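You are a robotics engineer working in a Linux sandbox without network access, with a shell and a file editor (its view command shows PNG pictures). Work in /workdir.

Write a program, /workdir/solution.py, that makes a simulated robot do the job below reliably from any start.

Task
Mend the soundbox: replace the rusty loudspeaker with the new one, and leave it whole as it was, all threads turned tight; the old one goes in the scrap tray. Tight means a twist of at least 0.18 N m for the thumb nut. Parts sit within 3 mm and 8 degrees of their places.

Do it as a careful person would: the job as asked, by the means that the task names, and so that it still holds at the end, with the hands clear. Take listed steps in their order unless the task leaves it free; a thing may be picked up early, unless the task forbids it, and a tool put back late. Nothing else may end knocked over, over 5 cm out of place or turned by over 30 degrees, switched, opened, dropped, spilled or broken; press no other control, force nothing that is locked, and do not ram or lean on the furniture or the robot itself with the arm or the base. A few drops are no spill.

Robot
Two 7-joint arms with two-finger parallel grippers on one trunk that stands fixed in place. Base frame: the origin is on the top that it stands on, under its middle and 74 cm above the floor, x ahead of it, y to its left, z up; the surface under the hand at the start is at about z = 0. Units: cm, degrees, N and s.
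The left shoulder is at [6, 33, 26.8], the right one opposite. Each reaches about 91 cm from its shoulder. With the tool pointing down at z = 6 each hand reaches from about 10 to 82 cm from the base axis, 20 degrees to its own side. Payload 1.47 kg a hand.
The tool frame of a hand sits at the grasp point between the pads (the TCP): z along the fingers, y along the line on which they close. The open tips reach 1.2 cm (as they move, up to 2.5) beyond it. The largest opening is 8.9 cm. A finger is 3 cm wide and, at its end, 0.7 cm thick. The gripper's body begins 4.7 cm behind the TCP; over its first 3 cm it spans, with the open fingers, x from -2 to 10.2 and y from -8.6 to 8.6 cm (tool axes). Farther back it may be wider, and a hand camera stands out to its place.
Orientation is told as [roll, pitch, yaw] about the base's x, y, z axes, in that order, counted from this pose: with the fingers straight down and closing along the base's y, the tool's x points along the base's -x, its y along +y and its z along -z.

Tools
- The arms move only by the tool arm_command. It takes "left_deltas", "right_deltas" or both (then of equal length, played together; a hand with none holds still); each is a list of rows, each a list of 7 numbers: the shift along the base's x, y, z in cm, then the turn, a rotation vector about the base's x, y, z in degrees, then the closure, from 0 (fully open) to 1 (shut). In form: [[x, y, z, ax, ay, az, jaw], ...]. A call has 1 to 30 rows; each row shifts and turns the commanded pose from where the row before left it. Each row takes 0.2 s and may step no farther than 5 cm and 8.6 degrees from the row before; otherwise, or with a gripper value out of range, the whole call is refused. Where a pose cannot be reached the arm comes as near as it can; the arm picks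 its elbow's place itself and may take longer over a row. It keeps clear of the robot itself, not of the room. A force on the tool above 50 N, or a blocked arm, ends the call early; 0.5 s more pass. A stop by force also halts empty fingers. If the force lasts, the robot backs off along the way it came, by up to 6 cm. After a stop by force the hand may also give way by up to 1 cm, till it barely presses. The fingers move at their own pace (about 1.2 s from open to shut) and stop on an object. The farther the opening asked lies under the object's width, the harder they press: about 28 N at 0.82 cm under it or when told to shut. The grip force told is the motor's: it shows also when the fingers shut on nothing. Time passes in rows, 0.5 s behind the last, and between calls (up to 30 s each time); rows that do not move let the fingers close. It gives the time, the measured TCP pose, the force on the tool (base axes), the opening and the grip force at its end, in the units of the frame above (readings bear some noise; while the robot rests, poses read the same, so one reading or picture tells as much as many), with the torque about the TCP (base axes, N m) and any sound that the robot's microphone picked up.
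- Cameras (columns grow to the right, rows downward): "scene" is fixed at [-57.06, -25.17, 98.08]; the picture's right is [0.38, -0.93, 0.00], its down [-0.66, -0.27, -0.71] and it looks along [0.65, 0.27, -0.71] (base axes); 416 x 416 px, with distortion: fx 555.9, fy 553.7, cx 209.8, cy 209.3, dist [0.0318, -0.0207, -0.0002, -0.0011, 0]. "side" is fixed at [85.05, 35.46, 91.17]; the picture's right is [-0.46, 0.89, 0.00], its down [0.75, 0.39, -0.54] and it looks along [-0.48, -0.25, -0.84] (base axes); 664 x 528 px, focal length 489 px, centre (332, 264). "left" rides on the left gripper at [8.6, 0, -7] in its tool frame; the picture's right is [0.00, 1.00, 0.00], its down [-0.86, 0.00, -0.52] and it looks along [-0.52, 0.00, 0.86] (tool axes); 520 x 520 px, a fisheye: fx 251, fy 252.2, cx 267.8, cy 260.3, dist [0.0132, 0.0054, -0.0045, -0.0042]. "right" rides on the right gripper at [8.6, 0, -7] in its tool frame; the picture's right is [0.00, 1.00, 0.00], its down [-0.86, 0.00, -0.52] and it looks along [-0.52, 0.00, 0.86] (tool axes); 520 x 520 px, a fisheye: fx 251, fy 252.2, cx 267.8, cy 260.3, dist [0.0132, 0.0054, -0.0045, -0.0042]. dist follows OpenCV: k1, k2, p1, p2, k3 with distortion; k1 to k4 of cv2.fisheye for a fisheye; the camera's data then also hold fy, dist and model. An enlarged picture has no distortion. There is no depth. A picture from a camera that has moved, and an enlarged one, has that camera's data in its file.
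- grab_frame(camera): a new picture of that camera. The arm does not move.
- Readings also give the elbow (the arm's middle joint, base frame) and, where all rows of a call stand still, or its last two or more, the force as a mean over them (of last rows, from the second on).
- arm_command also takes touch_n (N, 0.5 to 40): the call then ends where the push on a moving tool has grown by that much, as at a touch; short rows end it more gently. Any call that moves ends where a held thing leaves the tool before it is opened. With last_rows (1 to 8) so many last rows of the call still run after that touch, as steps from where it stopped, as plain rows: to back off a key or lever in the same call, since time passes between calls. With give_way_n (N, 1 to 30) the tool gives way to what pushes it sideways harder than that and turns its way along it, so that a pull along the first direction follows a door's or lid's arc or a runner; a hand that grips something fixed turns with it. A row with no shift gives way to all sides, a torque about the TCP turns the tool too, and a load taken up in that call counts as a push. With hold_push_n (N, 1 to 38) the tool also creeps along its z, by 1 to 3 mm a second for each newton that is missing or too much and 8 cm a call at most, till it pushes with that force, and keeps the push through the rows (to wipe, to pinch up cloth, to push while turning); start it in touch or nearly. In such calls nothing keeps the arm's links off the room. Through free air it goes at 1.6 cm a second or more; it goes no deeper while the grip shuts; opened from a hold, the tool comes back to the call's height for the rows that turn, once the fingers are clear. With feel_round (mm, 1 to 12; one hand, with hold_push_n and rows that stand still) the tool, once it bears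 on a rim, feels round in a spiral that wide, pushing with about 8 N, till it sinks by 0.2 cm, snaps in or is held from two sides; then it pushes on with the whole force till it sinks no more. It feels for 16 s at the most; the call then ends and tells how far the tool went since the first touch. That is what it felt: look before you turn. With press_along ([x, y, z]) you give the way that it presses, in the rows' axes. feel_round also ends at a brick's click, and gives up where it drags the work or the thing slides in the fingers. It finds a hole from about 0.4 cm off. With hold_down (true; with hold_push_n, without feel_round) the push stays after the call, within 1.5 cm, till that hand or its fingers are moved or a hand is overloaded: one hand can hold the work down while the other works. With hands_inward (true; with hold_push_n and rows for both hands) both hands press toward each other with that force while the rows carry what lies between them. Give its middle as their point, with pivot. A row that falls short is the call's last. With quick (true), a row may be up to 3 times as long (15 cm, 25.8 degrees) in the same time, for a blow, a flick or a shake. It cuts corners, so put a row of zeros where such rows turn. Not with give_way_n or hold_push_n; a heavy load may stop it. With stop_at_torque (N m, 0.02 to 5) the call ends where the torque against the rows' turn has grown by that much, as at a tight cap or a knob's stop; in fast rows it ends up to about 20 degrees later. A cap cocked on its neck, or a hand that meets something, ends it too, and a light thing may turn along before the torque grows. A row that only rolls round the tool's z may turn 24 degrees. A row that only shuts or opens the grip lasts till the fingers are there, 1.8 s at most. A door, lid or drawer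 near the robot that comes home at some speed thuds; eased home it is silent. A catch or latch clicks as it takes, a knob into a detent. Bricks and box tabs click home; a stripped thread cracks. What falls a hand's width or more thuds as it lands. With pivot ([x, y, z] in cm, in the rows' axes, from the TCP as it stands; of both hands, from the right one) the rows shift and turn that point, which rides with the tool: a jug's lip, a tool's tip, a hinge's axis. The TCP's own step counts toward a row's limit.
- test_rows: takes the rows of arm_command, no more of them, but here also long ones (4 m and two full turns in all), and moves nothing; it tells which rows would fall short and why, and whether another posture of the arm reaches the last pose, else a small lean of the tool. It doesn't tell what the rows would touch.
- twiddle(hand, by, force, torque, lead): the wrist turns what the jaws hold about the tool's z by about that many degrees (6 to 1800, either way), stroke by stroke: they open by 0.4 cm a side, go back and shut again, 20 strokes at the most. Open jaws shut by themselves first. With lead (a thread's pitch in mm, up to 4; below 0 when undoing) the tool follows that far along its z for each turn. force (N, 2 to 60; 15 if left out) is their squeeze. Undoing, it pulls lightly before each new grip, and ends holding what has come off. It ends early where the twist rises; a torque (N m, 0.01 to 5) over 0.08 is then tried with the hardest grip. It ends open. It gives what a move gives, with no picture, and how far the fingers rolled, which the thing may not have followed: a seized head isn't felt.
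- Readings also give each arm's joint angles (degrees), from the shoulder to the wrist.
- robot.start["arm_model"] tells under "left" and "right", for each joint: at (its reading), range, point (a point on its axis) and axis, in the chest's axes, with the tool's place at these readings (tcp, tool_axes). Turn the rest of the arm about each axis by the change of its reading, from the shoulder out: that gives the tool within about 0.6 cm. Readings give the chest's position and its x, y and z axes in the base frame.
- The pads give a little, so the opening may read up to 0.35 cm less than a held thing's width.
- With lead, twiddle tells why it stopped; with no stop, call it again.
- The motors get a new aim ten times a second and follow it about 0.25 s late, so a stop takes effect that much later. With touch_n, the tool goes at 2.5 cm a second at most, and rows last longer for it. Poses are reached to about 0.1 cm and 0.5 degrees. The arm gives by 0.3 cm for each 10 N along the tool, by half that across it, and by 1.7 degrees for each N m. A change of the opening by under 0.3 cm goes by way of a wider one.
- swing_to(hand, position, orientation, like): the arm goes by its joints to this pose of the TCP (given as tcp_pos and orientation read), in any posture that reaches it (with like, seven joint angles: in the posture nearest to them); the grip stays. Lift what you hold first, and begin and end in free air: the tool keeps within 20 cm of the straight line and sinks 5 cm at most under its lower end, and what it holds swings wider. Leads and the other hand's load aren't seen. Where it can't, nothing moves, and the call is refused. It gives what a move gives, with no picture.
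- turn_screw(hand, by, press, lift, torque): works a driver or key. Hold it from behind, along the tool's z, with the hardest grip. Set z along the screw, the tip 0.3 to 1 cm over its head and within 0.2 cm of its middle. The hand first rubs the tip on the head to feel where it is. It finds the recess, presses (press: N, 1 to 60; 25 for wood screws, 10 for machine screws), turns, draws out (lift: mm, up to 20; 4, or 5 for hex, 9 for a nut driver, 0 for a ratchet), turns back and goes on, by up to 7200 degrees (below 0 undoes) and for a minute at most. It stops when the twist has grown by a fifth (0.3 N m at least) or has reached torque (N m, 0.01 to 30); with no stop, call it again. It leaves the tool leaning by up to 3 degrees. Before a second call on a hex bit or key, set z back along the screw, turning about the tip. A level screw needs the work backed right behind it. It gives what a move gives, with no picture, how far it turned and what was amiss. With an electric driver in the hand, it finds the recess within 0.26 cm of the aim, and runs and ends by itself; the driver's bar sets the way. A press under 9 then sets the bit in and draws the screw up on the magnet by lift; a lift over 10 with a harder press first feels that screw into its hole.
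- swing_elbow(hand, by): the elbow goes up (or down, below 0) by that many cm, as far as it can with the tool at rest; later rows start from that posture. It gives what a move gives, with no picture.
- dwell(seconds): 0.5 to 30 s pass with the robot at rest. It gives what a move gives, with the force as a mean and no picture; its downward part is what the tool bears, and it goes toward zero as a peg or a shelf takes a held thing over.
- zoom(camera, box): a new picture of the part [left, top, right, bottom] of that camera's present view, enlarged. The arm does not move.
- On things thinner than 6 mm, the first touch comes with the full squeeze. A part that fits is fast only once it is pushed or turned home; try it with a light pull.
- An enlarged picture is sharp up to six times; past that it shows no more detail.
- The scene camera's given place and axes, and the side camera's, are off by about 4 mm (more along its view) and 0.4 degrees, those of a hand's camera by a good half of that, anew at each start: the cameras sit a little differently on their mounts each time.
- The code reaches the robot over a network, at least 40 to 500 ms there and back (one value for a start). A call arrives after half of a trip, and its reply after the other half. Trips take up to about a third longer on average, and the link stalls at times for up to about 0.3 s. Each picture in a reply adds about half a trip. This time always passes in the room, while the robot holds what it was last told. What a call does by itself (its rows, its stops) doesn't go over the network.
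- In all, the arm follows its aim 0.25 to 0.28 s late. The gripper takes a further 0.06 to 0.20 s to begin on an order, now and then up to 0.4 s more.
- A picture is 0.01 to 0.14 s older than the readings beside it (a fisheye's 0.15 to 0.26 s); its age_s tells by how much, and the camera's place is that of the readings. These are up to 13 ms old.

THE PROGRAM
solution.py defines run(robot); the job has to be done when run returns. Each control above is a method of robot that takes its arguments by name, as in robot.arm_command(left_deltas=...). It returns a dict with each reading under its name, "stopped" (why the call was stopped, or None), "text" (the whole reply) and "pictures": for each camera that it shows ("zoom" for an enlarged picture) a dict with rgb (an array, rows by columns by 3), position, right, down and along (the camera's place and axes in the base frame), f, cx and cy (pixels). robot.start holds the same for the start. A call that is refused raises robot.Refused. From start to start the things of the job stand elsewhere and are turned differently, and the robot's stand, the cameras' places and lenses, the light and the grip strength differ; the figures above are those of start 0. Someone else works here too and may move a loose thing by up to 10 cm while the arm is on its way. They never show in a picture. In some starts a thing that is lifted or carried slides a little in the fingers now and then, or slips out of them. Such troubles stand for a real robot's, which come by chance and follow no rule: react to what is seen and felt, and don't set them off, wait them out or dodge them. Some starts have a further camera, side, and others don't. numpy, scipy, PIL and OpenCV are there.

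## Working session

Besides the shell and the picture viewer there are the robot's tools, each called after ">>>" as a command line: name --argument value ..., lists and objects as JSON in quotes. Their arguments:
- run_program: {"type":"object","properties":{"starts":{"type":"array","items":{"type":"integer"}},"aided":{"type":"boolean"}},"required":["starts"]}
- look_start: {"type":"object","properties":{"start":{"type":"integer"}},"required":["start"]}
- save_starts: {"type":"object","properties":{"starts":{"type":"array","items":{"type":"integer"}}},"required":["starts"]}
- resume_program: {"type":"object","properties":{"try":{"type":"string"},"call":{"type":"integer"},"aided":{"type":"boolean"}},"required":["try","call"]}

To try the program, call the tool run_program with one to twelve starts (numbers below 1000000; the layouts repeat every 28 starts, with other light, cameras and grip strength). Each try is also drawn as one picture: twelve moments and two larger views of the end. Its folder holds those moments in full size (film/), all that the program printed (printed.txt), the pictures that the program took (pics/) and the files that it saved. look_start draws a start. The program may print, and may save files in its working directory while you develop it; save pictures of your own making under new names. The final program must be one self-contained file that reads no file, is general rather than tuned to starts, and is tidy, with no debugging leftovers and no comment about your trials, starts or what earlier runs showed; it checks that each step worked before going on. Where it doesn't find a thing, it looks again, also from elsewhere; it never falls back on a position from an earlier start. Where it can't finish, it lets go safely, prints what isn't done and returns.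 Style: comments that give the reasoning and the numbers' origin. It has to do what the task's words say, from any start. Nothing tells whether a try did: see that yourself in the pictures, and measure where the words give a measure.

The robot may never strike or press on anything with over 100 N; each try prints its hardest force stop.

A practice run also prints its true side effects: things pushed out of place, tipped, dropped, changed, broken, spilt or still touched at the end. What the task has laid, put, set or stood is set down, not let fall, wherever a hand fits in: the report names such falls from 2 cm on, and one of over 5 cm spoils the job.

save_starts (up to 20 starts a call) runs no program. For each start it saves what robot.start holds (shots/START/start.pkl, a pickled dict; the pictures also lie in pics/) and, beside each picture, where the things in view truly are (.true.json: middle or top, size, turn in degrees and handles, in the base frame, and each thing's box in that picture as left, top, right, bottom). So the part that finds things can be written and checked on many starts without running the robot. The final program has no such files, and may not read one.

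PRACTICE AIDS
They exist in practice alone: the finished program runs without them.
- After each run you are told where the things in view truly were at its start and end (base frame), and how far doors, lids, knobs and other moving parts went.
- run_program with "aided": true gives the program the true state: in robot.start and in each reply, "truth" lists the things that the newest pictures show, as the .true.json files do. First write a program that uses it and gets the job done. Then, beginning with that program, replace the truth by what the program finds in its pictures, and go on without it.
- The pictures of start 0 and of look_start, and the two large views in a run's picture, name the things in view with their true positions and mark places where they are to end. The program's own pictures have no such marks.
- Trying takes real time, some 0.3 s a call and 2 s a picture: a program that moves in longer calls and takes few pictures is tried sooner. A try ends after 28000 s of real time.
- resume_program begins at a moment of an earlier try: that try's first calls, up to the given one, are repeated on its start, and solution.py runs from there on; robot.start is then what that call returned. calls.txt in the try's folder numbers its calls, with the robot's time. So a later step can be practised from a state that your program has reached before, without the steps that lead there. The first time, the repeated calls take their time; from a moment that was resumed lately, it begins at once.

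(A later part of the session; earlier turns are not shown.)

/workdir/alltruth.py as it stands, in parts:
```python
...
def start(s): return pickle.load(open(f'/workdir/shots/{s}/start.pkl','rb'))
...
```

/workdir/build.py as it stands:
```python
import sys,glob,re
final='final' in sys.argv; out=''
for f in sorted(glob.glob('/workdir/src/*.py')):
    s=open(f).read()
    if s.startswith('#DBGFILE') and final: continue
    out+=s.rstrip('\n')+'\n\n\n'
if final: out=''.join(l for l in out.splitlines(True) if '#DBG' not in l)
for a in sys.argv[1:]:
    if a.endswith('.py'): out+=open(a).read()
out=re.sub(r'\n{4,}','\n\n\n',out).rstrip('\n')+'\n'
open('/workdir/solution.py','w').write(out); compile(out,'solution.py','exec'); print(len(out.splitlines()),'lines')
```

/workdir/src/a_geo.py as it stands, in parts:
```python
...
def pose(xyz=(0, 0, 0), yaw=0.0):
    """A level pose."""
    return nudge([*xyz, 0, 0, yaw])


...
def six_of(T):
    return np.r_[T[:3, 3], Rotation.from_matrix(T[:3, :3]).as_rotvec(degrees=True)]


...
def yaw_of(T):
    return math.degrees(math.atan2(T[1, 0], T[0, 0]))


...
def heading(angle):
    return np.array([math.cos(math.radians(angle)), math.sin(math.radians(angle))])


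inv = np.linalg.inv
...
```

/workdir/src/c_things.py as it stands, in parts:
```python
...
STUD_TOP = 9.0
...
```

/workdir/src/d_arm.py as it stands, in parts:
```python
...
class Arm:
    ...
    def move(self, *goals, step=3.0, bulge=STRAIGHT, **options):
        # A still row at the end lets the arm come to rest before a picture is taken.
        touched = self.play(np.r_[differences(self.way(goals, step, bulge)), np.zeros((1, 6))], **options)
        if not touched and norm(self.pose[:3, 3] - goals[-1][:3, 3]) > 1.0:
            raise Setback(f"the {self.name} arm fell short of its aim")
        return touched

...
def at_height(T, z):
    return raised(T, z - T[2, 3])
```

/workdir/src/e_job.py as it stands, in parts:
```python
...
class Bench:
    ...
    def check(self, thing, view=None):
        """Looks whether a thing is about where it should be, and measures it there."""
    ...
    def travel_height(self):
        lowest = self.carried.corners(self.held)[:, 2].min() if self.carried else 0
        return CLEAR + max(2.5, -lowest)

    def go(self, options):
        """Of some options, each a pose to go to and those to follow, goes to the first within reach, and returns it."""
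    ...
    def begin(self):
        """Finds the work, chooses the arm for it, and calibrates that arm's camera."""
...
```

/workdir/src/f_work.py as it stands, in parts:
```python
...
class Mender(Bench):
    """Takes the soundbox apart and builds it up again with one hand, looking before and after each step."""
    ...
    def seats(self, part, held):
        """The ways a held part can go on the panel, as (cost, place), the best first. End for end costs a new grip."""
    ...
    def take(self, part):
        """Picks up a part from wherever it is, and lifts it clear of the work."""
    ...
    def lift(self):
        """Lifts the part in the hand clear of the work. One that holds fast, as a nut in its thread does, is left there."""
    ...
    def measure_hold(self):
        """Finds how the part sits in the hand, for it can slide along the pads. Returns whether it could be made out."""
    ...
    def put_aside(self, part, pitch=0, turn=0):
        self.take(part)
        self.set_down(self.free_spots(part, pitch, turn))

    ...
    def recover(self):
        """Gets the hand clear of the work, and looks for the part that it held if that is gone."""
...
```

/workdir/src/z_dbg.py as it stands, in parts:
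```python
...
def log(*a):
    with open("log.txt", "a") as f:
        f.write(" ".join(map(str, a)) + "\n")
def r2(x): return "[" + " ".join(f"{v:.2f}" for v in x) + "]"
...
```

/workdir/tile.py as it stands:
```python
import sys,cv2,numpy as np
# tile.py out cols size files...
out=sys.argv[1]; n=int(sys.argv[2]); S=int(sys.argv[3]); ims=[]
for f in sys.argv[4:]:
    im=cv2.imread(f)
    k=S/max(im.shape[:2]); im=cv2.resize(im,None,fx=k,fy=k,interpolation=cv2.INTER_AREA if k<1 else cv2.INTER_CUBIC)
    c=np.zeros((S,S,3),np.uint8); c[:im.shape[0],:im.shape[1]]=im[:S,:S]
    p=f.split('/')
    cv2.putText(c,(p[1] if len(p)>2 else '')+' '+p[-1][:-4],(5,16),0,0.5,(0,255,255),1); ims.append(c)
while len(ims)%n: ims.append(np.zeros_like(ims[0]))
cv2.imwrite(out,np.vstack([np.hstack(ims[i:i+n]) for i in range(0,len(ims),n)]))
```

>>> run_program --starts '[151,152,153,154,155,156,157,158,159,161,162,163]'

```text
start 151: the program ran to its end; ended at 2026 s after 628 calls; force stops 0; side effects: none; picture: runs/048_start151/film.png
truly, at the start (base frame, cm): speaker panel middle [22.2, 20.2, 4.5], turned -166.0 degrees; new loudspeaker middle [46.2, 43.4, 3.2], turned -171.0 degrees; rear cover middle [22.2, 20.2, 5.7], turned -166.0 degrees; thumb nut middle [27.9, 21.6, 8.0], turned -166.0 degrees; thumb nut middle [16.5, 18.7, 8.0], turned -166.0 degrees; pod scrap top [10.1, -10.0, 0.4], turned -137.0 degrees; leaflet middle [50.6, 6.6, 13.3], turned -131.0 degrees; spares board middle [42.7, 42.1, 0.8], turned -146.0 degrees; scrap tray middle [10.1, -10.0, 1.5], turned -137.0 degrees
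truly, at the end (base frame, cm): speaker panel middle [21.8, 20.9, 4.5], turned -167.0 degrees; clamp strap middle [21.7, 20.9, 6.4], turned -167.0 degrees; rear cover middle [21.7, 20.9, 5.7], turned -167.0 degrees; thumb nut middle [27.5, 22.2, 8.0], turned 108.0 degrees; thumb nut middle [16.1, 19.5, 8.0], turned 86.0 degrees; rusty loudspeaker middle [10.0, -10.2, 2.0], turned 43.0 degrees; pod scrap top [10.1, -10.0, 0.4], turned -137.0 degrees; leaflet middle [50.6, 6.6, 13.3], turned -131.0 degrees; scrap tray middle [10.1, -10.0, 1.5], turned -137.0 degrees; spares board middle [42.7, 42.1, 0.8], turned -146.0 degrees
The soundbox is mended.

start 152: the program ran to its end; ended at 2397 s after 832 calls; force stops 0; side effects: none; picture: runs/048_start152/film.png
truly, at the start (base frame, cm): speaker panel middle [19.3, -13.2, 4.5], turned -54.0 degrees; new loudspeaker middle [25.6, 21.3, 2.8], turned -110.0 degrees; rear cover middle [19.3, -13.2, 5.7], turned -54.0 degrees; thumb nut middle [15.8, -8.4, 8.0], turned -54.0 degrees; thumb nut middle [22.8, -17.9, 8.0], turned -54.0 degrees; pod scrap top [25.1, -47.2, 0.4], turned -109.0 degrees; leaflet middle [50.9, -8.2, 13.3], turned -94.0 degrees; scrap tray middle [25.1, -47.2, 1.5], turned -109.0 degrees; spares board middle [22.0, 16.0, 0.8], turned -117.0 degrees
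truly, at the end (base frame, cm): speaker panel middle [19.0, -13.7, 4.5], turned -55.0 degrees; new loudspeaker middle [19.0, -13.6, 4.3], turned -55.0 degrees; rear cover middle [18.9, -13.7, 5.7], turned -55.0 degrees; thumb nut middle [15.6, -8.8, 8.0], turned 159.0 degrees; thumb nut middle [22.3, -18.5, 8.0], turned -178.0 degrees; rusty loudspeaker middle [25.1, -46.9, 2.0], turned 71.0 degrees; pod scrap top [25.1, -47.2, 0.4], turned -109.0 degrees; leaflet middle [50.9, -8.2, 13.3], turned -94.0 degrees; scrap tray middle [25.1, -47.2, 1.5], turned -109.0 degrees; spares board middle [22.0, 16.0, 0.8], turned -117.0 degrees
Trying to fit the clamp strap: the right arm was stopped: stopped in row 2 (right hand): the held thing left the tool; the commanded pose is now the measured one.
Trying to fit the thumb nut: the thumb nut does not go over the studs.
The soundbox is mended.

start 153: the program ran to its end; ended at 1997 s after 647 calls; force stops 0; side effects: none; picture: runs/048_start153/film.png
truly, at the start (base frame, cm): speaker panel middle [35.8, 15.8, 4.5], turned -169.0 degrees; new loudspeaker middle [56.8, 38.2, 2.9], turned 13.0 degrees; rear cover middle [35.8, 15.8, 5.7], turned -169.0 degrees; thumb nut middle [41.6, 17.0, 8.0], turned -169.0 degrees; thumb nut middle [30.1, 14.7, 8.0], turned -169.0 degrees; pod scrap top [15.9, -10.7, 0.4], turned -157.0 degrees; spares board middle [50.2, 35.8, 0.8], turned -115.0 degrees; leaflet middle [61.5, 0.0, 13.3], turned -135.0 degrees; scrap tray middle [15.9, -10.7, 1.5], turned -157.0 degrees
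truly, at the end (base frame, cm): speaker panel middle [35.7, 16.0, 4.5], turned -169.0 degrees; new loudspeaker middle [35.8, 16.1, 4.3], turned -169.0 degrees; clamp strap middle [35.6, 16.0, 6.4], turned -169.0 degrees; rear cover middle [35.7, 16.1, 5.7], turned -169.0 degrees; thumb nut middle [41.5, 17.2, 8.0], turned 73.0 degrees; thumb nut middle [29.9, 14.9, 8.0], turned 106.0 degrees; rusty loudspeaker middle [15.9, -10.7, 2.0], turned 23.0 degrees; pod scrap top [15.9, -10.7, 0.4], turned -157.0 degrees; leaflet middle [61.5, 0.0, 13.3], turned -135.0 degrees; spares board middle [50.2, 35.8, 0.8], turned -115.0 degrees; scrap tray middle [15.9, -10.7, 1.5], turned -157.0 degrees
The soundbox is mended.

start 154: the program ran to its end; ended at 1913 s after 610 calls; force stops 0; side effects: none; picture: runs/048_start154/film.png
truly, at the start (base frame, cm): speaker panel middle [21.3, 18.9, 4.5], turned -158.0 degrees; new loudspeaker middle [50.2, 29.5, 2.1], turned -156.0 degrees; rear cover middle [21.3, 18.9, 5.7], turned -158.0 degrees; thumb nut middle [26.7, 21.1, 8.0], turned -158.0 degrees; thumb nut middle [15.8, 16.6, 8.0], turned -158.0 degrees; pod scrap top [12.0, -13.2, 0.4], turned -155.0 degrees; leaflet middle [48.7, 3.7, 13.3], turned -136.0 degrees; spares board middle [45.1, 37.7, 0.8], turned -105.0 degrees
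truly, at the end (base frame, cm): speaker panel middle [21.0, 19.2, 4.5], turned -158.0 degrees; new loudspeaker middle [21.0, 19.1, 4.3], turned -158.0 degrees; clamp strap middle [21.0, 19.2, 6.4], turned -158.0 degrees; rear cover middle [20.9, 19.2, 5.7], turned -158.0 degrees; thumb nut middle [26.5, 21.4, 8.0], turned 79.0 degrees; thumb nut middle [15.5, 17.0, 8.0], turned 96.0 degrees; rusty loudspeaker middle [11.9, -13.3, 2.0], turned 25.0 degrees; pod scrap top [12.0, -13.2, 0.4], turned -155.0 degrees; leaflet middle [48.7, 3.7, 13.3], turned -136.0 degrees; scrap tray middle [12.0, -13.2, 1.5], turned -155.0 degrees
The soundbox is mended.

start 155: the program ran to its end; ended at 1740 s after 570 calls; force stops 0; side effects: none; picture: runs/048_start155/film.png
truly, at the start (base frame, cm): speaker panel middle [32.3, 16.6, 4.5], turned -142.0 degrees; new loudspeaker middle [58.0, 41.7, 2.4], turned 160.0 degrees; rear cover middle [32.3, 16.6, 5.7], turned -142.0 degrees; thumb nut middle [37.0, 20.2, 8.0], turned -142.0 degrees; thumb nut middle [27.7, 12.9, 8.0], turned -142.0 degrees; pod scrap top [15.0, -8.3, 0.4], turned -131.0 degrees; leaflet middle [50.4, -10.4, 13.3], turned -131.0 degrees; spares board middle [50.6, 35.7, 0.8], turned -157.0 degrees
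truly, at the end (base frame, cm): speaker panel middle [32.0, 16.9, 4.5], turned -142.0 degrees; new loudspeaker middle [32.0, 16.9, 4.3], turned -142.0 degrees; clamp strap middle [32.0, 16.9, 6.4], turned -142.0 degrees; rear cover middle [31.9, 16.9, 5.7], turned -142.0 degrees; thumb nut middle [36.6, 20.5, 8.0], turned 139.0 degrees; thumb nut middle [27.3, 13.3, 8.0], turned 113.0 degrees; rusty loudspeaker middle [15.1, -8.4, 2.0], turned 49.0 degrees; pod scrap top [15.0, -8.3, 0.4], turned -131.0 degrees; leaflet middle [50.4, -10.4, 13.3], turned -131.0 degrees; scrap tray middle [15.0, -8.3, 1.5], turned -131.0 degrees; spares board middle [50.6, 35.7, 0.8], turned -157.0 degrees
The soundbox is mended.

start 156: the program ran to its end; ended at 2011 s after 652 calls; force stops 0; side effects: none; picture: runs/048_start156/film.png
truly, at the start (base frame, cm): speaker panel middle [42.1, 7.2, 4.5], turned -135.0 degrees; new loudspeaker middle [58.5, 31.0, 1.6], turned 40.0 degrees; rear cover middle [42.1, 7.2, 5.7], turned -135.0 degrees; thumb nut middle [46.2, 11.4, 8.0], turned -135.0 degrees; thumb nut middle [38.0, 3.0, 8.0], turned -135.0 degrees; pod scrap top [21.3, -7.4, 0.4], turned -144.0 degrees; leaflet middle [56.0, -5.9, 13.3], turned -133.0 degrees; spares board middle [42.4, 33.3, 0.8], turned -107.0 degrees; scrap tray middle [21.3, -7.4, 1.5], turned -144.0 degrees
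truly, at the end (base frame, cm): speaker panel middle [41.9, 7.4, 4.5], turned -135.0 degrees; new loudspeaker middle [41.9, 7.3, 4.3], turned -135.0 degrees; clamp strap middle [42.0, 7.3, 6.4], turned -135.0 degrees; rear cover middle [41.9, 7.4, 5.7], turned -135.0 degrees; thumb nut middle [46.1, 11.5, 8.0], turned 151.0 degrees; thumb nut middle [37.8, 3.2, 8.0], turned 137.0 degrees; rusty loudspeaker middle [21.3, -7.4, 2.0], turned 36.0 degrees; pod scrap top [21.3, -7.4, 0.4], turned -144.0 degrees; leaflet middle [56.0, -5.9, 13.3], turned -133.0 degrees; scrap tray middle [21.3, -7.4, 1.5], turned -144.0 degrees; spares board middle [42.4, 33.3, 0.8], turned -107.0 degrees
The soundbox is mended.

start 157: the program ran to its end; ended at 1797 s after 605 calls; force stops 0; side effects: none; picture: runs/048_start157/film.png
truly, at the start (base frame, cm): speaker panel middle [40.2, 4.5, 4.5], turned -141.0 degrees; new loudspeaker middle [30.4, 18.5, 1.6], turned -134.0 degrees; rear cover middle [40.2, 4.5, 5.7], turned -141.0 degrees; thumb nut middle [44.8, 8.2, 8.0], turned -141.0 degrees; thumb nut middle [35.6, 0.8, 8.0], turned -141.0 degrees; pod scrap top [18.4, -8.1, 0.4], turned -140.0 degrees; leaflet middle [58.0, -5.1, 13.3], turned -135.0 degrees; spares board middle [53.1, 32.2, 0.8], turned -128.0 degrees; scrap tray middle [18.4, -8.1, 1.5], turned -140.0 degrees
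truly, at the end (base frame, cm): speaker panel middle [39.9, 4.8, 4.5], turned -141.0 degrees; new loudspeaker middle [39.9, 4.7, 4.3], turned -141.0 degrees; clamp strap middle [39.9, 4.8, 6.4], turned -142.0 degrees; rear cover middle [39.9, 4.7, 5.7], turned -142.0 degrees; thumb nut middle [44.6, 8.5, 8.0], turned 130.0 degrees; thumb nut middle [35.3, 1.1, 8.0], turned 53.0 degrees; rusty loudspeaker middle [18.4, -8.1, 2.0], turned 40.0 degrees; pod scrap top [18.4, -8.1, 0.4], turned -140.0 degrees; leaflet middle [58.0, -5.1, 13.3], turned -135.0 degrees; scrap tray middle [18.4, -8.1, 1.5], turned -140.0 degrees
Trying to fit the rear cover: the left arm was stopped: stopped in row 4 (left hand): the held thing left the tool; the commanded pose is now the measured one.
The soundbox is mended.

start 158: the program ran to its end; ended at 1978 s after 631 calls; force stops 0; side effects: none; picture: runs/048_start158/film.png
truly, at the start (base frame, cm): speaker panel middle [16.0, -10.3, 4.5], turned -89.0 degrees; new loudspeaker middle [21.4, 15.6, 2.6], turned -91.0 degrees; rear cover middle [16.0, -10.3, 5.7], turned -89.0 degrees; thumb nut middle [15.9, -4.4, 8.0], turned -89.0 degrees; thumb nut middle [16.1, -16.2, 8.0], turned -89.0 degrees; pod scrap top [37.3, -35.2, 0.4], turned -109.0 degrees; leaflet middle [47.8, 6.0, 13.3], turned -96.0 degrees; scrap tray middle [37.3, -35.2, 1.5], turned -109.0 degrees
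truly, at the end (base frame, cm): speaker panel middle [15.9, -10.4, 4.5], turned -89.0 degrees; new loudspeaker middle [15.9, -10.5, 4.3], turned -89.0 degrees; rear cover middle [15.8, -10.5, 5.7], turned -89.0 degrees; thumb nut middle [15.7, -4.5, 8.0], turned 141.0 degrees; thumb nut middle [16.0, -16.3, 8.0], turned -175.0 degrees; rusty loudspeaker middle [37.3, -35.3, 2.0], turned -109.0 degrees; pod scrap top [37.3, -35.2, 0.4], turned -109.0 degrees; scrap tray middle [37.3, -35.2, 1.5], turned -109.0 degrees; leaflet middle [47.8, 6.0, 13.3], turned -96.0 degrees
truly, parts that move: cooker lid turns from 0 (shut) to 95 (open) degrees: -0 at the start, -0 to -0 on the way, -0 at the end
Trying to take off the clamp strap: the right arm was stopped: stopped in row 3 (right hand): the held thing left the tool; the commanded pose is now the measured one.
Trying to fit the thumb nut: the panel is not where it was.
Trying to fit the thumb nut: the panel is not where it was.
Trying to fit the thumb nut: the panel is not where it was.
The soundbox is mended.

start 159: the program ran to its end; ended at 2058 s after 573 calls; force stops 0; side effects: none; picture: runs/048_start159/film.png
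truly, at the start (base frame, cm): speaker panel middle [21.7, 17.0, 4.5], turned -154.0 degrees; new loudspeaker middle [46.4, 29.5, 2.4], turned 98.0 degrees; rear cover middle [21.7, 17.0, 5.7], turned -154.0 degrees; thumb nut middle [27.1, 19.5, 8.0], turned -154.0 degrees; thumb nut middle [16.4, 14.4, 8.0], turned -154.0 degrees; pod scrap top [10.5, -13.1, 0.4], turned -153.0 degrees; leaflet middle [50.9, -3.6, 13.3], turned -139.0 degrees; spares board middle [40.7, 36.0, 0.8], turned -140.0 degrees
truly, at the end (base frame, cm): speaker panel middle [21.5, 17.4, 4.5], turned -155.0 degrees; new loudspeaker middle [21.5, 17.4, 4.3], turned -155.0 degrees; clamp strap middle [21.5, 17.4, 6.4], turned -155.0 degrees; rear cover middle [21.5, 17.4, 5.7], turned -155.0 degrees; thumb nut middle [26.9, 20.0, 8.0], turned 104.0 degrees; thumb nut middle [16.2, 14.9, 8.0], turned 103.0 degrees; rusty loudspeaker middle [10.4, -13.2, 2.0], turned 27.0 degrees; pod scrap top [10.5, -13.1, 0.4], turned -153.0 degrees; scrap tray middle [10.5, -13.1, 1.5], turned -153.0 degrees; leaflet middle [50.9, -3.6, 13.3], turned -139.0 degrees; spares board middle [40.7, 36.0, 0.8], turned -140.0 degrees
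The soundbox is mended.

start 161: the program ran to its end; ended at 1802 s after 570 calls; force stops 0; side effects: none; picture: runs/048_start161/film.png
truly, at the start (base frame, cm): speaker panel middle [37.1, 16.8, 4.5], turned -88.0 degrees; new loudspeaker middle [59.4, 40.5, 2.5], turned 178.0 degrees; rear cover middle [37.1, 16.8, 5.7], turned -88.0 degrees; thumb nut middle [36.8, 22.7, 8.0], turned -88.0 degrees; thumb nut middle [37.3, 10.9, 8.0], turned -88.0 degrees; pod scrap top [16.2, -8.0, 0.4], turned -137.0 degrees; leaflet middle [54.0, -6.1, 13.3], turned -135.0 degrees; spares board middle [50.5, 37.1, 0.8], turned -145.0 degrees; scrap tray middle [16.2, -8.0, 1.5], turned -137.0 degrees
truly, at the end (base frame, cm): speaker panel middle [36.7, 16.9, 4.5], turned -88.0 degrees; new loudspeaker middle [36.7, 16.9, 4.3], turned -88.0 degrees; clamp strap middle [36.7, 16.9, 6.4], turned -88.0 degrees; rear cover middle [36.7, 16.9, 5.7], turned -88.0 degrees; thumb nut middle [36.5, 22.8, 8.0], turned 52.0 degrees; thumb nut middle [36.8, 11.0, 8.0], turned 69.0 degrees; rusty loudspeaker middle [16.2, -8.0, 2.0], turned -137.0 degrees; pod scrap top [16.2, -8.0, 0.4], turned -137.0 degrees; spares board middle [50.5, 37.1, 0.8], turned -145.0 degrees; leaflet middle [54.0, -6.1, 13.3], turned -135.0 degrees
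The soundbox is mended.

start 162: the program ran to its end; ended at 1932 s after 602 calls; force stops 0; side effects: none; picture: runs/048_start162/film.png
truly, at the start (base frame, cm): speaker panel middle [48.8, 13.4, 4.5], turned -126.0 degrees; new loudspeaker middle [52.6, 39.4, 2.4], turned -35.0 degrees; rear cover middle [48.8, 13.4, 5.7], turned -126.0 degrees; thumb nut middle [52.2, 18.2, 8.0], turned -126.0 degrees; thumb nut middle [45.3, 8.6, 8.0], turned -126.0 degrees; pod scrap top [24.1, -5.8, 0.4], turned -166.0 degrees; leaflet middle [54.9, -8.1, 13.3], turned -135.0 degrees; scrap tray middle [24.1, -5.8, 1.5], turned -166.0 degrees; spares board middle [50.4, 40.5, 0.8], turned -133.0 degrees
truly, at the end (base frame, cm): speaker panel middle [48.4, 13.6, 4.5], turned -126.0 degrees; new loudspeaker middle [48.4, 13.5, 4.3], turned -126.0 degrees; clamp strap middle [48.5, 13.6, 6.4], turned -126.0 degrees; rear cover middle [48.4, 13.6, 5.7], turned -126.0 degrees; thumb nut middle [51.9, 18.4, 8.0], turned 174.0 degrees; thumb nut middle [45.0, 8.8, 8.0], turned 151.0 degrees; rusty loudspeaker middle [24.0, -5.8, 2.0], turned -166.0 degrees; pod scrap top [24.1, -5.8, 0.4], turned -166.0 degrees; leaflet middle [54.9, -8.1, 13.3], turned -135.0 degrees; scrap tray middle [24.1, -5.8, 1.5], turned -166.0 degrees; spares board middle [50.4, 40.5, 0.8], turned -133.0 degrees
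Trying to take off the thumb nut: the left arm was stopped: stopped in row 10 (left hand): the held thing left the tool; the commanded pose is now the measured one.
The soundbox is mended.

start 163: the program ran to its end; ended at 1966 s after 583 calls; force stops 0; side effects: none; picture: runs/048_start163/film.png
truly, at the start (base frame, cm): speaker panel middle [37.2, 9.0, 4.5], turned -153.0 degrees; new loudspeaker middle [54.4, 29.2, 1.6], turned 6.0 degrees; rear cover middle [37.2, 9.0, 5.7], turned -153.0 degrees; thumb nut middle [42.5, 11.7, 8.0], turned -153.0 degrees; thumb nut middle [32.0, 6.3, 8.0], turned -153.0 degrees; pod scrap top [18.3, -8.6, 0.4], turned -139.0 degrees; leaflet middle [54.6, -7.3, 13.3], turned -133.0 degrees; spares board middle [52.4, 41.1, 0.8], turned -140.0 degrees; scrap tray middle [18.3, -8.6, 1.5], turned -139.0 degrees
truly, at the end (base frame, cm): speaker panel middle [37.0, 9.3, 4.5], turned -153.0 degrees; new loudspeaker middle [37.1, 9.3, 4.3], turned -153.0 degrees; clamp strap middle [37.0, 9.3, 6.4], turned -153.0 degrees; rear cover middle [37.0, 9.3, 5.7], turned -154.0 degrees; thumb nut middle [42.3, 11.9, 8.0], turned 87.0 degrees; thumb nut middle [31.7, 6.7, 8.0], turned 85.0 degrees; rusty loudspeaker middle [18.3, -8.7, 2.0], turned 41.0 degrees; pod scrap top [18.3, -8.6, 0.4], turned -139.0 degrees; leaflet middle [54.6, -7.3, 13.3], turned -133.0 degrees; scrap tray middle [18.3, -8.6, 1.5], turned -139.0 degrees
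The soundbox is mended.
```

```bash
cd /workdir && python3 build.py final; python3 summ.py 048 | cut -c1-230; python3 aimstat.py 048 | head -7; grep "SEATED" runs/048_start151/log.txt; echo; awk '/STEP fit the thumb/{n++} n>=1' runs/048_start152/log.txt | grep "STEP\|SETBACK\|AIM\|SEAT\|held \[\|panel" | cut -c1-130 | head -90
```

```text
1567 lines
048_start151 miss cnn jam 0 rolled [] badfits 1 j3 62 j7 155 F5 cannot 0 slides low 35lou:0.93/0.57 45pan:0.99/0.61
048_start152 miss lscnnnnnnnnnnnnnnnnnnn jam 0 rolled [] badfits 1 j3 82 j7 140 F10 cannot 0 slides takenut[0.1,-0.1,0.1,0.6] takecover[0.0,-0.7,-0.0,-0.4] takestrap[-0.0,-0.2,0.9,-0.2] fit loudspeaker[-0.0,-0.2,0.5,-0.3] fit nut[
048_start153 miss nnn jam 0 rolled [] badfits 0 j3 50 j7 158 F5 cannot 0 slides fit strap[-0.1,0.1,-0.8,0.0] low 48lou:0.90/0.62
048_start154 miss lnnnn jam 0 rolled [] badfits 0 j3 40 j7 139 F9 cannot 0 slides low 77nut:0.69/0.92
048_start155 miss  jam 0 rolled [] badfits 0 j3 40 j7 150 F7 cannot 0 slides takecover[-0.0,-0.2,-0.1,0.2] fit nut[0.1,-0.1,2.1,-1.7] fit nut[-0.1,0.1,-0.5,-0.5] low 39tra:0.98/0.63
048_start156 miss ccnn jam 0 rolled [] badfits 1 j3 49 j7 154 F5 cannot 0 slides takenut[-0.1,0.1,-1.8,-0.1] fit nut[0.1,-0.1,1.7,-0.6] low
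048_start157 miss  jam 0 rolled [] badfits 0 j3 117 j7 148 F7 cannot 0 slides takenut[0.1,-0.1,1.2,-0.6] fit nut[0.1,-0.1,-1.2,-0.3] low 39tra:0.99/0.61
048_start158 miss n jam 0 rolled [] badfits 3 j3 49 j7 141 F4 cannot 4 slides low 84pan:0.57/0.83 87pan:0.56/0.86 90pan:0.61/0.86 93pan:0.62/0.83
048_start159 miss  jam 0 rolled [] badfits 0 j3 49 j7 140 F5 cannot 0 slides low
048_start161 miss n jam 0 rolled [] badfits 1 j3 55 j7 152 F6 cannot 0 slides low 35lou:0.95/0.65 37tra:0.99/0.59
048_start162 miss n jam 0 rolled [] badfits 0 j3 45 j7 143 F7 cannot 0 slides takenut[-0.1,1.0,0.1,0.3] takestrap[-0.1,0.1,0.4,0.1] scraloudspeaker[-0.1,-0.3,0.1,0.0] low
048_start163 miss  jam 0 rolled [] badfits 0 j3 42 j7 144 F7 cannot 0 slides fit nut[0.1,-0.1,0.3,-0.2] fit nut[-0.1,0.1,-2.5,-0.5] low 37tra:0.99/0.65
new loudspeaker 13 ok 12 mean ok [0.007 0.001] [0.038 0.045] mean miss [ 0.05 -0.06] partial 1 raw dz -0.0 0.0
clamp strap 13 ok 12 mean ok [0.026 0.002] [0.052 0.056] mean miss [-0.15  0.08] partial 0 raw dz -0.0 0.0
rear cover 14 ok 12 mean ok [0.019 0.004] [0.044 0.04 ] mean miss [ 0.09 -0.02] partial 1 raw dz 0.0 0.0
thumb nut 57 ok 24 mean ok [-0.011 -0.003] [0.048 0.039] mean miss [-0.018  0.016] partial 1 raw dz 0.0 0.003
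0 [-0.016  0.051 -0.022  0.068  0.044] 31.9
1 [-0.016  0.048 -0.022  0.068  0.044] 31.9
[ 0 14  5  3  1  0  0  0  0  0  0  0  0  0  0  0  0  0  0  0  1]
   SEATED new loudspeaker [-0.00 -0.03 0.00 0.00 0.00 0.35]
   SEATED clamp strap [-0.01 -0.01 0.00 0.00 0.00 -0.25]
   SEATED rear cover [0.02 -0.01 0.00 0.00 0.00 -0.02]
   SEATED thumb nut [0.03 -0.04 0.00 0.00 0.00 -11.99]
   SEATED thumb nut [-0.02 -0.02 0.00 0.00 0.00 -1.59]

STEP fit the thumb nut
   held [0.06 -0.03 -2.81 -2.15 1.22 -150.14]
   held [0.01 -0.03 -2.70 -0.85 0.81 -150.42]
   fit 82  panel [19.17 -13.60 -0.02] yaw 125.1 tilt 0.1 edges 0.92 col 0.85
   AIM thumb nut [0.00 0.00] off [-0.10 0.00 -0.54 -0.08 -0.25 0.07] False
   SEAT thumb nut [0.02 0.01 0.25 -0.08 -0.24 -0.03]
   held [0.03 -0.03 -2.67 -0.43 0.81 -128.73]
   SEAT thumb nut [-0.01 0.02 0.23 0.05 -0.27 18.46]
   held [0.02 -0.03 -2.67 -0.60 0.83 -128.61]
   SEAT thumb nut [-0.02 -0.07 -0.01 0.10 -0.04 8.58]
   held [0.01 -0.03 -2.66 -1.26 1.21 -128.28]
   fit 86  panel [19.10 -13.58 0.00] yaw 125.6 tilt 0.1 edges 0.99 col 0.86
   SEATED thumb nut [0.06 0.01 0.00 0.00 0.00 -11.93]
STEP fit the thumb nut
   held [-0.05 -0.03 -2.73 1.34 -0.13 150.90]
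   held [-0.06 -0.03 -2.66 -0.92 -0.47 158.99]
   fit 92  panel [19.06 -13.55 -0.01] yaw 125.7 tilt 0.1 edges 0.96 col 0.86
   AIM thumb nut [0.00 0.00] off [-0.07 0.01 0.03 0.01 -0.00 0.18] True
   held [0.06 -0.03 -2.75 -1.43 -0.73 159.11]
   fit 94  panel [19.06 -13.58 0.01] yaw 125.7 tilt 0.1 edges 0.96 col 0.86
   AIM thumb nut [0.00 0.00] off [0.00 0.04 -0.11 0.12 -0.39 -0.04] True
   held [0.02 -0.03 -2.72 -2.65 -0.89 159.23]
   fit 96  panel [19.12 -13.56 0.02] yaw 125.7 tilt 0.1 edges 0.96 col 0.86
   AIM thumb nut [0.00 0.00] off [-0.12 0.06 0.01 0.17 -0.06 0.40] True
   held [-0.06 -0.03 -2.64 -0.43 -0.69 158.84]
   fit 98  panel [19.06 -13.57 -0.01] yaw 125.7 tilt 0.1 edges 0.97 col 0.86
   AIM thumb nut [0.07 0.00] off [-0.11 -0.07 0.05 0.23 0.31 -0.06] True
   held [-0.05 -0.03 -2.66 -0.15 -1.15 158.98]
   fit 100  panel [19.06 -13.58 -0.01] yaw 125.7 tilt 0.1 edges 0.95 col 0.86
   AIM thumb nut [-0.07 0.00] off [0.01 0.11 0.03 -0.12 0.15 -0.13] True
   held [-0.07 -0.03 -2.64 -0.16 -0.65 158.92]
   fit 102  panel [19.09 -13.57 -0.04] yaw 125.7 tilt 0.1 edges 0.95 col 0.86
   AIM thumb nut [0.00 0.07] off [0.02 -0.01 -0.01 -0.07 0.01 -0.13] True
   held [-0.09 -0.03 -2.62 -0.24 -0.42 158.66]
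   fit 104  panel [19.08 -13.58 -0.01] yaw 125.7 tilt 0.1 edges 0.95 col 0.86
   AIM thumb nut [-0.00 -0.07] off [0.00 -0.03 0.06 0.16 -0.22 -0.06] True
   held [-0.06 -0.04 -2.64 -0.73 -0.38 158.59]
   fit 106  panel [19.09 -13.58 -0.01] yaw 125.7 tilt 0.1 edges 0.96 col 0.86
   AIM thumb nut [0.08 0.08] off [0.02 -0.08 -0.05 -0.23 0.14 0.22] True
   held [-0.08 -0.03 -2.63 -0.24 -0.44 158.61]
   fit 108  panel [19.08 -13.56 0.01] yaw 125.7 tilt 0.1 edges 0.93 col 0.86
   AIM thumb nut [-0.08 -0.08] off [0.12 0.13 0.09 -0.12 0.37 -0.02] True
   held [-0.08 -0.03 -2.63 -0.28 -0.33 158.61]
   fit 110  panel [19.06 -13.58 0.01] yaw 125.7 tilt 0.1 edges 0.96 col 0.86
   AIM thumb nut [-0.08 0.08] off [-0.00 -0.07 -0.05 0.20 0.16 -0.09] True
   held [-0.06 -0.03 -2.64 -1.02 -0.35 158.29]
   fit 112  panel [19.07 -13.57 -0.01] yaw 125.7 tilt 0.1 edges 0.96 col 0.86
   AIM thumb nut [0.08 -0.08] off [-0.07 0.00 -0.00 0.21 0.04 -0.09] True
   held [-0.08 -0.03 -2.62 -0.35 -0.45 158.47]
   fit 114  panel [19.07 -13.57 -0.03] yaw 125.7 tilt 0.1 edges 0.96 col 0.86
   AIM thumb nut [0.17 0.00] off [-0.19 0.10 0.07 -0.43 -0.20 -0.11] True
   held [-0.06 -0.03 -2.64 0.21 -1.17 158.23]
   fit 116  panel [19.10 -13.57 -0.00] yaw 125.7 tilt 0.1 edges 0.95 col 0.86
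   AIM thumb nut [-0.17 0.00] off [0.11 0.02 0.08 0.15 0.09 0.03] True
   held [-0.09 -0.03 -2.61 -0.28 -0.52 158.43]
   fit 118  panel [19.11 -13.56 0.01] yaw 125.7 tilt 0.1 edges 0.96 col 0.86
   AIM thumb nut [0.00 0.17] off [0.07 -0.13 0.11 -0.28 0.34 -0.06] True
   held [-0.09 -0.03 -2.61 -0.31 -0.35 158.28]
   fit 120  panel [19.08 -13.59 -0.06] yaw 125.7 tilt 0.1 edges 0.95 col 0.86
   AIM thumb nut [-0.00 -0.17] off [0.03 0.25 0.10 -0.10 0.04 -0.13] True
   held [-0.08 -0.04 -2.62 -0.30 -0.33 158.31]
   fit 122  panel [19.09 -13.56 0.00] yaw 125.7 tilt 0.1 edges 0.95 col 0.86
   AIM thumb nut [0.16 0.16] off [-0.20 -0.20 0.09 0.19 0.35 -0.08] True
   held [-0.08 -0.03 -2.62 0.18 -0.91 158.63]
   fit 124  panel [19.06 -13.60 -0.01] yaw 125.7 tilt 0.1 edges 0.93 col 0.86
   AIM thumb nut [-0.16 -0.16] off [0.13 0.19 0.09 0.16 0.01 -0.03] True
   held [-0.06 -0.03 -2.63 -0.87 -0.52 158.10]
   fit 126  panel [19.10 -13.57 0.01] yaw 125.7 tilt 0.1 edges 0.96 col 0.86
   AIM thumb nut [-0.16 0.16] off [0.10 -0.07 0.09 0.15 -0.18 -0.05] True
   held [-0.08 -0.03 -2.61 -0.39 -0.30 158.06]
   fit 128  panel [19.06 -13.59 -0.01] yaw 125.7 tilt 0.1 edges 0.96 col 0.86
   AIM thumb nut [0.16 -0.16] off [-0.17 0.23 0.10 0.05 0.19 -0.06] True
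SETBACK the thumb nut does not go over the studs
   held [-0.09 -0.03 -2.60 -0.34 -0.23 158.07]
   fit 130  panel [19.08 -13.59 -0.04] yaw 125.7 tilt 0.1 edges 0.82 col 0.86
   AIM thumb nut [0.00 0.00] off [-0.08 -0.00 -0.58 -0.08 -0.07 -0.05] False
   SEAT thumb nut [-0.01 -0.06 0.07 -0.08 -0.07 -0.05]
   held [-0.05 -0.03 -2.63 0.27 -0.25 158.20]
   fit 132  panel [18.99 -13.69 -0.03] yaw 124.9 tilt 0.1 edges 0.96 col 0.86
   SEATED thumb nut [-0.01 0.02 0.00 0.00 0.00 14.10]
```

```bash
cd /workdir && grep -n -B7 -A2 "SETBACK the panel is not" runs/048_start158/log.txt | cut -c1-170 | head -50
```

```text
531-1588 r arm 22  [16.10 -16.40 14.17] [0.5, -0.1, -89.1] F [0.5, -0.4, 0.3] gap 2.47 e 3 j 6 -36  
532-   fit 83 held thumb nut [16.12 -16.33 11.53] yaw 121.8 tilt 0.5 edges 0.82 col 0.00
533-   held [-0.08 0.00 -2.64 -0.59 -0.02 -149.10]
534-   fit 84  panel [15.90 -10.39 -0.05] yaw 91.4 tilt 0.1 edges 0.57 col 0.83
535-1591 r arm 1  [16.18 -16.40 16.16] [0.5, -0.1, -89.2] F [0.1, -0.6, -0.5] gap 2.47 e 3 j 6 -36  
536-1593 r arm 3  [15.92 -14.36 16.14] [0.0, 0.1, -88.7] F [-0.2, 0.1, -0.3] gap 2.47 e 4 j 7 -35  
537-   fit 85  panel [15.89 -10.38 -0.02] yaw 91.4 tilt 0.1 edges 0.87 col 0.86
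538:SETBACK the panel is not where it was
539-1595 r arm 3  [15.97 -16.32 14.13] [-0.2, -0.8, -89.5] F [0.5, -0.6, -0.8] gap 2.47 e 3 j 6 -36  
540-   fit 86 held thumb nut [15.96 -16.31 11.47] yaw 121.4 tilt 1.5 edges 0.89 col 0.00
541-   held [-0.05 -0.00 -2.66 0.56 -0.67 -149.08]
542-   fit 87  panel [15.90 -10.42 -0.03] yaw 91.3 tilt 0.1 edges 0.56 col 0.86
543-1598 r arm 1  [15.97 -16.35 16.27] [-0.3, -0.8, -89.5] F [0.6, 1.3, -0.3] gap 2.47 e 3 j 6 -36  
544-1600 r arm 3  [15.96 -14.38 16.17] [0.0, 0.3, -88.7] F [0.3, -0.8, -1.0] gap 2.47 e 3 j 7 -35  
545-   fit 88  panel [15.91 -10.43 -0.02] yaw 91.4 tilt 0.1 edges 0.85 col 0.86
546:SETBACK the panel is not where it was
547-1602 r arm 3  [16.12 -16.40 14.15] [0.7, 0.6, -89.6] F [-0.5, -0.4, -0.9] gap 2.47 e 3 j 6 -36  
548-   fit 89 held thumb nut [16.15 -16.32 11.50] yaw 121.4 tilt 0.9 edges 0.81 col 0.00
549-   held [-0.05 0.00 -2.65 -0.07 -0.20 -148.99]
550-   fit 90  panel [15.91 -10.42 -0.03] yaw 91.4 tilt 0.1 edges 0.61 col 0.86
551-1605 r arm 1  [16.10 -16.40 16.25] [0.7, 0.3, -89.6] F [0.1, 0.5, -0.1] gap 2.47 e 3 j 6 -36  
552-1606 r arm 3  [15.91 -14.44 16.03] [0.0, -0.1, -88.7] F [-0.1, 0.6, 0.2] gap 2.47 e 3 j 8 -35  
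553-   fit 91  panel [15.92 -10.41 -0.01] yaw 91.3 tilt 0.1 edges 0.91 col 0.86
554:SETBACK the panel is not where it was
555-1609 r arm 3  [16.09 -16.39 14.14] [0.2, 0.4, -89.6] F [-0.2, -0.1, 0.6] gap 2.47 e 3 j 6 -36  
556-   fit 92 held thumb nut [16.10 -16.30 11.51] yaw 121.4 tilt 0.8 edges 0.85 col 0.00
```

```bash
cd /workdir && python3 tile.py v/t.png 4 400 runs/048_start158/fit08{4,5}.jpg runs/048_start152/fit{127,129}.jpg; awk '/STEP fit the thumb/{n++} n>=2' runs/048_start152/log.txt | grep -B1 "AIM" | grep -v "^--" | cut -c1-150 | tail -24;  grep -A14 "SETBACK the thumb nut does" runs/048_start152/log.txt | cut -c1-150
```

```text
1861 r arm 10 {'touch_n': 3} [22.79 -18.43 11.72] [-0.4, 0.6, -54.9] F [0.5, 1.0, 0.3] gap 2.39 e -4 j -10 -78 stopped in row 4 (right hand): the forc
   AIM thumb nut [-0.08 -0.08] off [0.12 0.13 0.09 -0.12 0.37 -0.02] True
1870 r arm 11 {'touch_n': 3} [22.54 -18.47 11.58] [0.0, 0.4, -54.9] F [0.1, 1.1, -1.5] gap 2.39 e -3 j -10 -78 stopped in row 5 (right hand): the forc
   AIM thumb nut [-0.08 0.08] off [-0.00 -0.07 -0.05 0.20 0.16 -0.09] True
1888 r arm 11 {'touch_n': 3} [22.56 -18.36 11.64] [0.1, 0.8, -54.9] F [-0.9, -0.3, 0.5] gap 2.39 e -3 j -10 -78 stopped in row 6 (right hand): the for
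   AIM thumb nut [0.08 -0.08] off [-0.07 0.00 -0.00 0.21 0.04 -0.09] True
1906 r arm 10 {'touch_n': 3} [22.56 -18.19 11.69] [-0.7, 0.1, -54.9] F [-0.2, -1.0, 0.6] gap 2.39 e -3 j -10 -77 stopped in row 4 (right hand): the fo
   AIM thumb nut [0.17 0.00] off [-0.19 0.10 0.07 -0.43 -0.20 -0.11] True
1921 r arm 10 {'touch_n': 3} [22.71 -18.45 11.72] [-0.7, 0.1, -54.8] F [-0.8, -1.3, 0.4] gap 2.39 e -3 j -10 -78 stopped in row 6 (right hand): the fo
   AIM thumb nut [-0.17 0.00] off [0.11 0.02 0.08 0.15 0.09 0.03] True
1940 r arm 10 {'touch_n': 3} [22.59 -18.55 11.72] [-0.6, 0.6, -54.8] F [0.0, -0.3, 0.4] gap 2.39 e -4 j -10 -78 stopped in row 4 (right hand): the for
   AIM thumb nut [0.00 0.17] off [0.07 -0.13 0.11 -0.28 0.34 -0.06] True
1955 r arm 10 {'touch_n': 3} [22.81 -18.30 11.71] [-0.3, 0.3, -54.8] F [0.6, -0.4, 0.6] gap 2.39 e -3 j -10 -78 stopped in row 5 (right hand): the for
   AIM thumb nut [-0.00 -0.17] off [0.03 0.25 0.10 -0.10 0.04 -0.13] True
1973 r arm 9 {'touch_n': 3} [22.35 -18.37 11.71] [0.0, 0.6, -54.6] F [-0.9, -0.2, 0.9] gap 2.39 e -3 j -10 -78 stopped in row 4 (right hand): the forc
   AIM thumb nut [0.16 0.16] off [-0.20 -0.20 0.09 0.19 0.35 -0.08] True
1992 r arm 11 {'touch_n': 3} [22.83 -18.41 11.70] [-0.5, 0.0, -54.5] F [-0.7, -0.7, 0.6] gap 2.39 e -4 j -10 -78 stopped in row 6 (right hand): the fo
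   AIM thumb nut [-0.16 -0.16] off [0.13 0.19 0.09 0.16 0.01 -0.03] True
2010 r arm 9 {'touch_n': 3} [22.64 -18.55 11.71] [-0.1, 0.5, -54.5] F [-0.1, -0.8, 0.2] gap 2.39 e -4 j -10 -78 stopped in row 3 (right hand): the for
   AIM thumb nut [-0.16 0.16] off [0.10 -0.07 0.09 0.15 -0.18 -0.05] True
2023 r arm 10 {'touch_n': 3} [22.68 -18.17 11.71] [-0.1, 0.5, -54.6] F [0.2, -0.7, 0.4] gap 2.39 e -3 j -10 -78 stopped in row 5 (right hand): the for
   AIM thumb nut [0.16 -0.16] off [-0.17 0.23 0.10 0.05 0.19 -0.06] True
2037 r arm 10 {'touch_n': 3} [22.55 -18.36 11.02] [-0.2, 0.2, -62.1] F [-0.2, -0.3, -0.1] gap 2.39 e -3 j -8 -72  
   AIM thumb nut [0.00 0.00] off [-0.08 -0.00 -0.58 -0.08 -0.07 -0.05] False
SETBACK the thumb nut does not go over the studs
2026 r arm 1 {'touch_n': 10} [22.60 -18.20 14.17] [0.0, 0.5, -54.6] F [-0.1, 0.7, -1.3] gap 2.39 e -3 j -9 -78  
2028 r arm 4  [22.62 -18.44 14.09] [-0.2, 0.2, -62.1] F [-0.8, 0.0, 0.0] gap 2.39 e -3 j -7 -72  
   fit 129 held thumb nut [22.54 -18.37 11.49] yaw 96.0 tilt 0.7 edges 0.83 col 0.00
   held [-0.09 -0.03 -2.60 -0.34 -0.23 158.07]
   fit 130  panel [19.08 -13.59 -0.04] yaw 125.7 tilt 0.1 edges 0.82 col 0.86
2033 r arm 7 {'touch_n': 5} [22.65 -18.53 11.93] [-0.2, 0.2, -62.1] F [-0.6, 0.0, 0.2] gap 2.39 e -3 j -8 -72  
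2034 r arm 2  [22.62 -18.43 11.82] [-0.2, 0.2, -62.1] F [-0.6, -0.1, -1.1] gap 2.39 e -3 j -8 -72  
2037 r arm 10 {'touch_n': 3} [22.55 -18.36 11.02] [-0.2, 0.2, -62.1] F [-0.2, -0.3, -0.1] gap 2.39 e -3 j -8 -72  
   AIM thumb nut [0.00 0.00] off [-0.08 -0.00 -0.58 -0.08 -0.07 -0.05] False
2040 r arm 11 {'touch_n': 4} [22.54 -18.45 10.42] [-0.2, 0.2, -62.1] F [-0.8, -0.8, -2.2] gap 2.39 e -2 j -8 -72 stopped in row 8 (right hand): the fo
   SEAT thumb nut [-0.01 -0.06 0.07 -0.08 -0.07 -0.05]
   fit 131 held thumb nut [22.48 -18.42 7.79] yaw 96.1 tilt 0.8 edges 0.92 col 0.00
   held [-0.05 -0.03 -2.63 0.27 -0.25 158.20]
2044 r arm 5  [22.57 -18.46 10.60] [-0.2, 0.4, -92.3] F [0.2, 0.7, 0.4] gap 3.81 e 0 j -1 -46  
```

View /workdir/v/t.png

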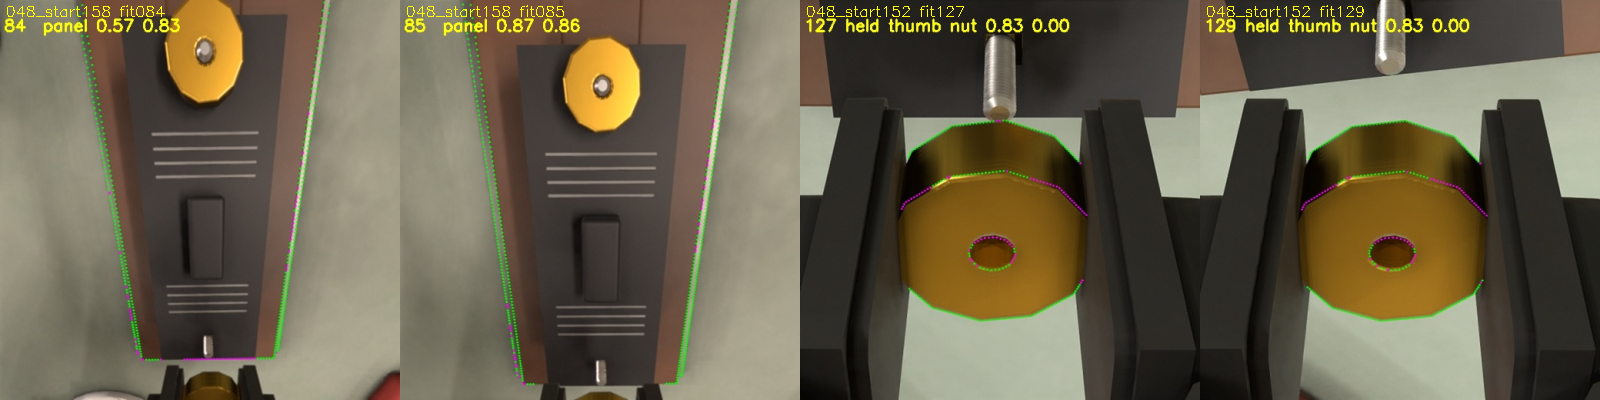

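```bash
cd /workdir && grep -l "feel_round" -r . --include=*.py --include=*.txt --include=*.md 2>/dev/null | head; grep -h -i "feel" -r runs/00*/printed.txt runs/01*/printed.txt runs/0*/log.txt 2>/dev/null | cut -c1-400 | head -12; cat run_top.py | head -40
```

```text
./src/z_dbg.py
./runs/047_start76/solution.py
./runs/015_start12/solution.py
./runs/047_start146/solution.py
./runs/028_start23/solution.py
./runs/015_start0/solution.py
./runs/039_start12/solution.py
./runs/031_start76/solution.py
./runs/048_start161/solution.py
./runs/030_start18/solution.py

# ---- practice only: topples the long parts on purpose and lets the recovery deal with them
import random, pickle
def truth(b, part):
    th = [t for c in (b.arm.name, "scene") for t in b.robot.grab_frame(camera=c)["truth"] if t["name"] == part.name][:1]
    return [(t["centre"], t["yaw"], t["tilt"]) for t in th]
def dump(self):
    ix = {id(t): i for i, t in enumerate(self.things)}; n = lambda t: None if t is None else ix[id(t)]
    pickle.dump(dict(start=getattr(self, "first", None) or dict(self.robot.start), arm=self.arm.name, mount=self.arm.mount, focal=self.arm.focal_share, poses=[t.pose for t in self.things],
                     built={n(t): p for t, p in self.built.items()}, carried=n(self.carried), held=self.held, lost=n(self.lost), label=self.label,
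                     bare=self.table.bare, bounds=self.table.bounds, closure=self.arm.closure), open(f"state{self.readings['time']:.0f}.pk", "wb"))
def load(robot, file):
    s = pickle.load(open(file, "rb")); now = dict(robot.start)
    class R:
        def __getattr__(self, k): return s["start"] if k == "start" else getattr(robot, k)
    b = Mender(R()); b.readings.update({k: v for k, v in now.items() if k not in ("pictures",)})
    b.arm = b.arms[s["arm"]]; b.arm.mount, b.arm.focal_share, b.calibrated, b.arm.closure = s["mount"], s["focal"], True, s["closure"]
    t = lambda i: None if i is None else b.things[i]
    for th, p in zip(b.things, s["poses"]): th.pose = p
    b.built = {t(i): p for i, p in s["built"].items()}; b.carried, b.held, b.lost, b.label = t(s["carried"]), s["held"], t(s["lost"]), s["label"]
    b.table.bare, b.table.bounds = s["bare"], s["bounds"]
    b.arm.call("dwell", seconds=0.5)
    return b
EXPECT = [None]
_look = Mender.look_down_for
def look(self, part):
    before = part.pose
    try: _look(self, part)
    except Setback as t: log("SETBACK", t)
    tr = truth(self, part)
    log("TRUTH", COUNT[0], part.name, tr, "seen", r2(apply(part.pose, (0, 0, part.size[2] / 2))), round(yaw_of(part.pose)), "bank", round(bank_of(part.pose)))
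    if tr and CHEAT:
        (c, yaw, tilt), want = tr[0], EXPECT[0]
        opts = [pose(c, yaw + k) @ banked(s * tilt) @ pose((0, 0, -part.size[2] / 2)) for k in (0, 180) for s in (1, -1)]
        part.pose = min(opts, key=lambda T: norm(T[:3, 2] - want[:3, 2]) + 0.01 * norm(T[:3, 0] - want[:3, 0])); log("   CHEAT", COUNT[0], r2(six_of(part.pose)))
Mender.look_down_for = look
_push, _lay = Mender.pull_over, Mender.lay_out
def push(self, part):
    _go, T = self.go, part.pose
    def go(options):
```

```bash
cd /workdir && cat > run_feel.py <<'EOF'

# ---- practice only: tries feel_round for the nut
import random
def run(robot):
    m = Mender(robot); m.begin(); nut = m.nuts[0]; arm = m.arm
    random.seed(int(abs(robot.start["left_tcp_pos"][0]) * 1000))
    def retry(f):
        for attempt in range(4):
            try:
                if attempt: m.recover()
                f(); return True
            except (Setback, robot.Refused) as e:
                log("SETBACK", e)
    def on(k):
        m.take(nut)
        place = m.seats(nut, m.held)[0][1]
        m.go([[at_height(m.panel.pose @ place @ inv(m.held), m.travel_height())]])
        m.measure_hold(); m.check(m.panel)
        place = pose(place[:3, 3], yaw_of(inv(m.panel.pose) @ nut.pose))
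        aim = (0.12, 0.2, 0.15, 0.25, 0.1, 0.18)[k] * heading(random.uniform(0, 360)); tips = STUD_TOP - nut.seat
        hand = lambda h, a=aim: m.panel.pose @ pose((*a, h)) @ place @ inv(m.held)
        arm.move(at_height(hand(0), arm.pose[2, 3]), hand(tips + 0.25), step=0.5, touch_n=5)
        touched = arm.move(hand(tips - 0.6), step=0.1, touch_n=3)
        before, held, panel, t0 = six_of(inv(hand(tips, (0, 0))) @ arm.pose), m.held, m.panel.pose, m.readings["time"]
        if touched:
            reply = robot.arm_command(**{arm.name + "_deltas": [[0] * 6 + [1]] * 3}, hold_push_n=(4, 6, 3)[k % 3], feel_round=3)
            m.readings.update(reply)
            after = six_of(inv(hand(tips, (0, 0))) @ arm.pose)
            m.measure_hold(); m.check(m.panel)
            log("FEEL", r2(before[:3]), "->", r2(after), "t", round(m.readings["time"] - t0), "slid", r2((m.held - held)[:3, 3]), "panel", r2(six_of(inv(panel) @ m.panel.pose)[[0, 1, 5]]), reply[arm.name + "_wrist_force"])
            log("TEXT", reply["stopped"], [x for x in reply["text"].split("\n") if not x.startswith(("stops so far", "stopped", "time", "left", "right", "chest", "head"))])
        m.lift()
    retry(lambda: m.put_aside(nut))
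    for k in range(6):
        log("STEP"); retry(lambda: on(k))
        if k % 2: retry(lambda: m.put_aside(nut))
EOF
python3 build.py run_feel.py
```

```text
1653 lines
```

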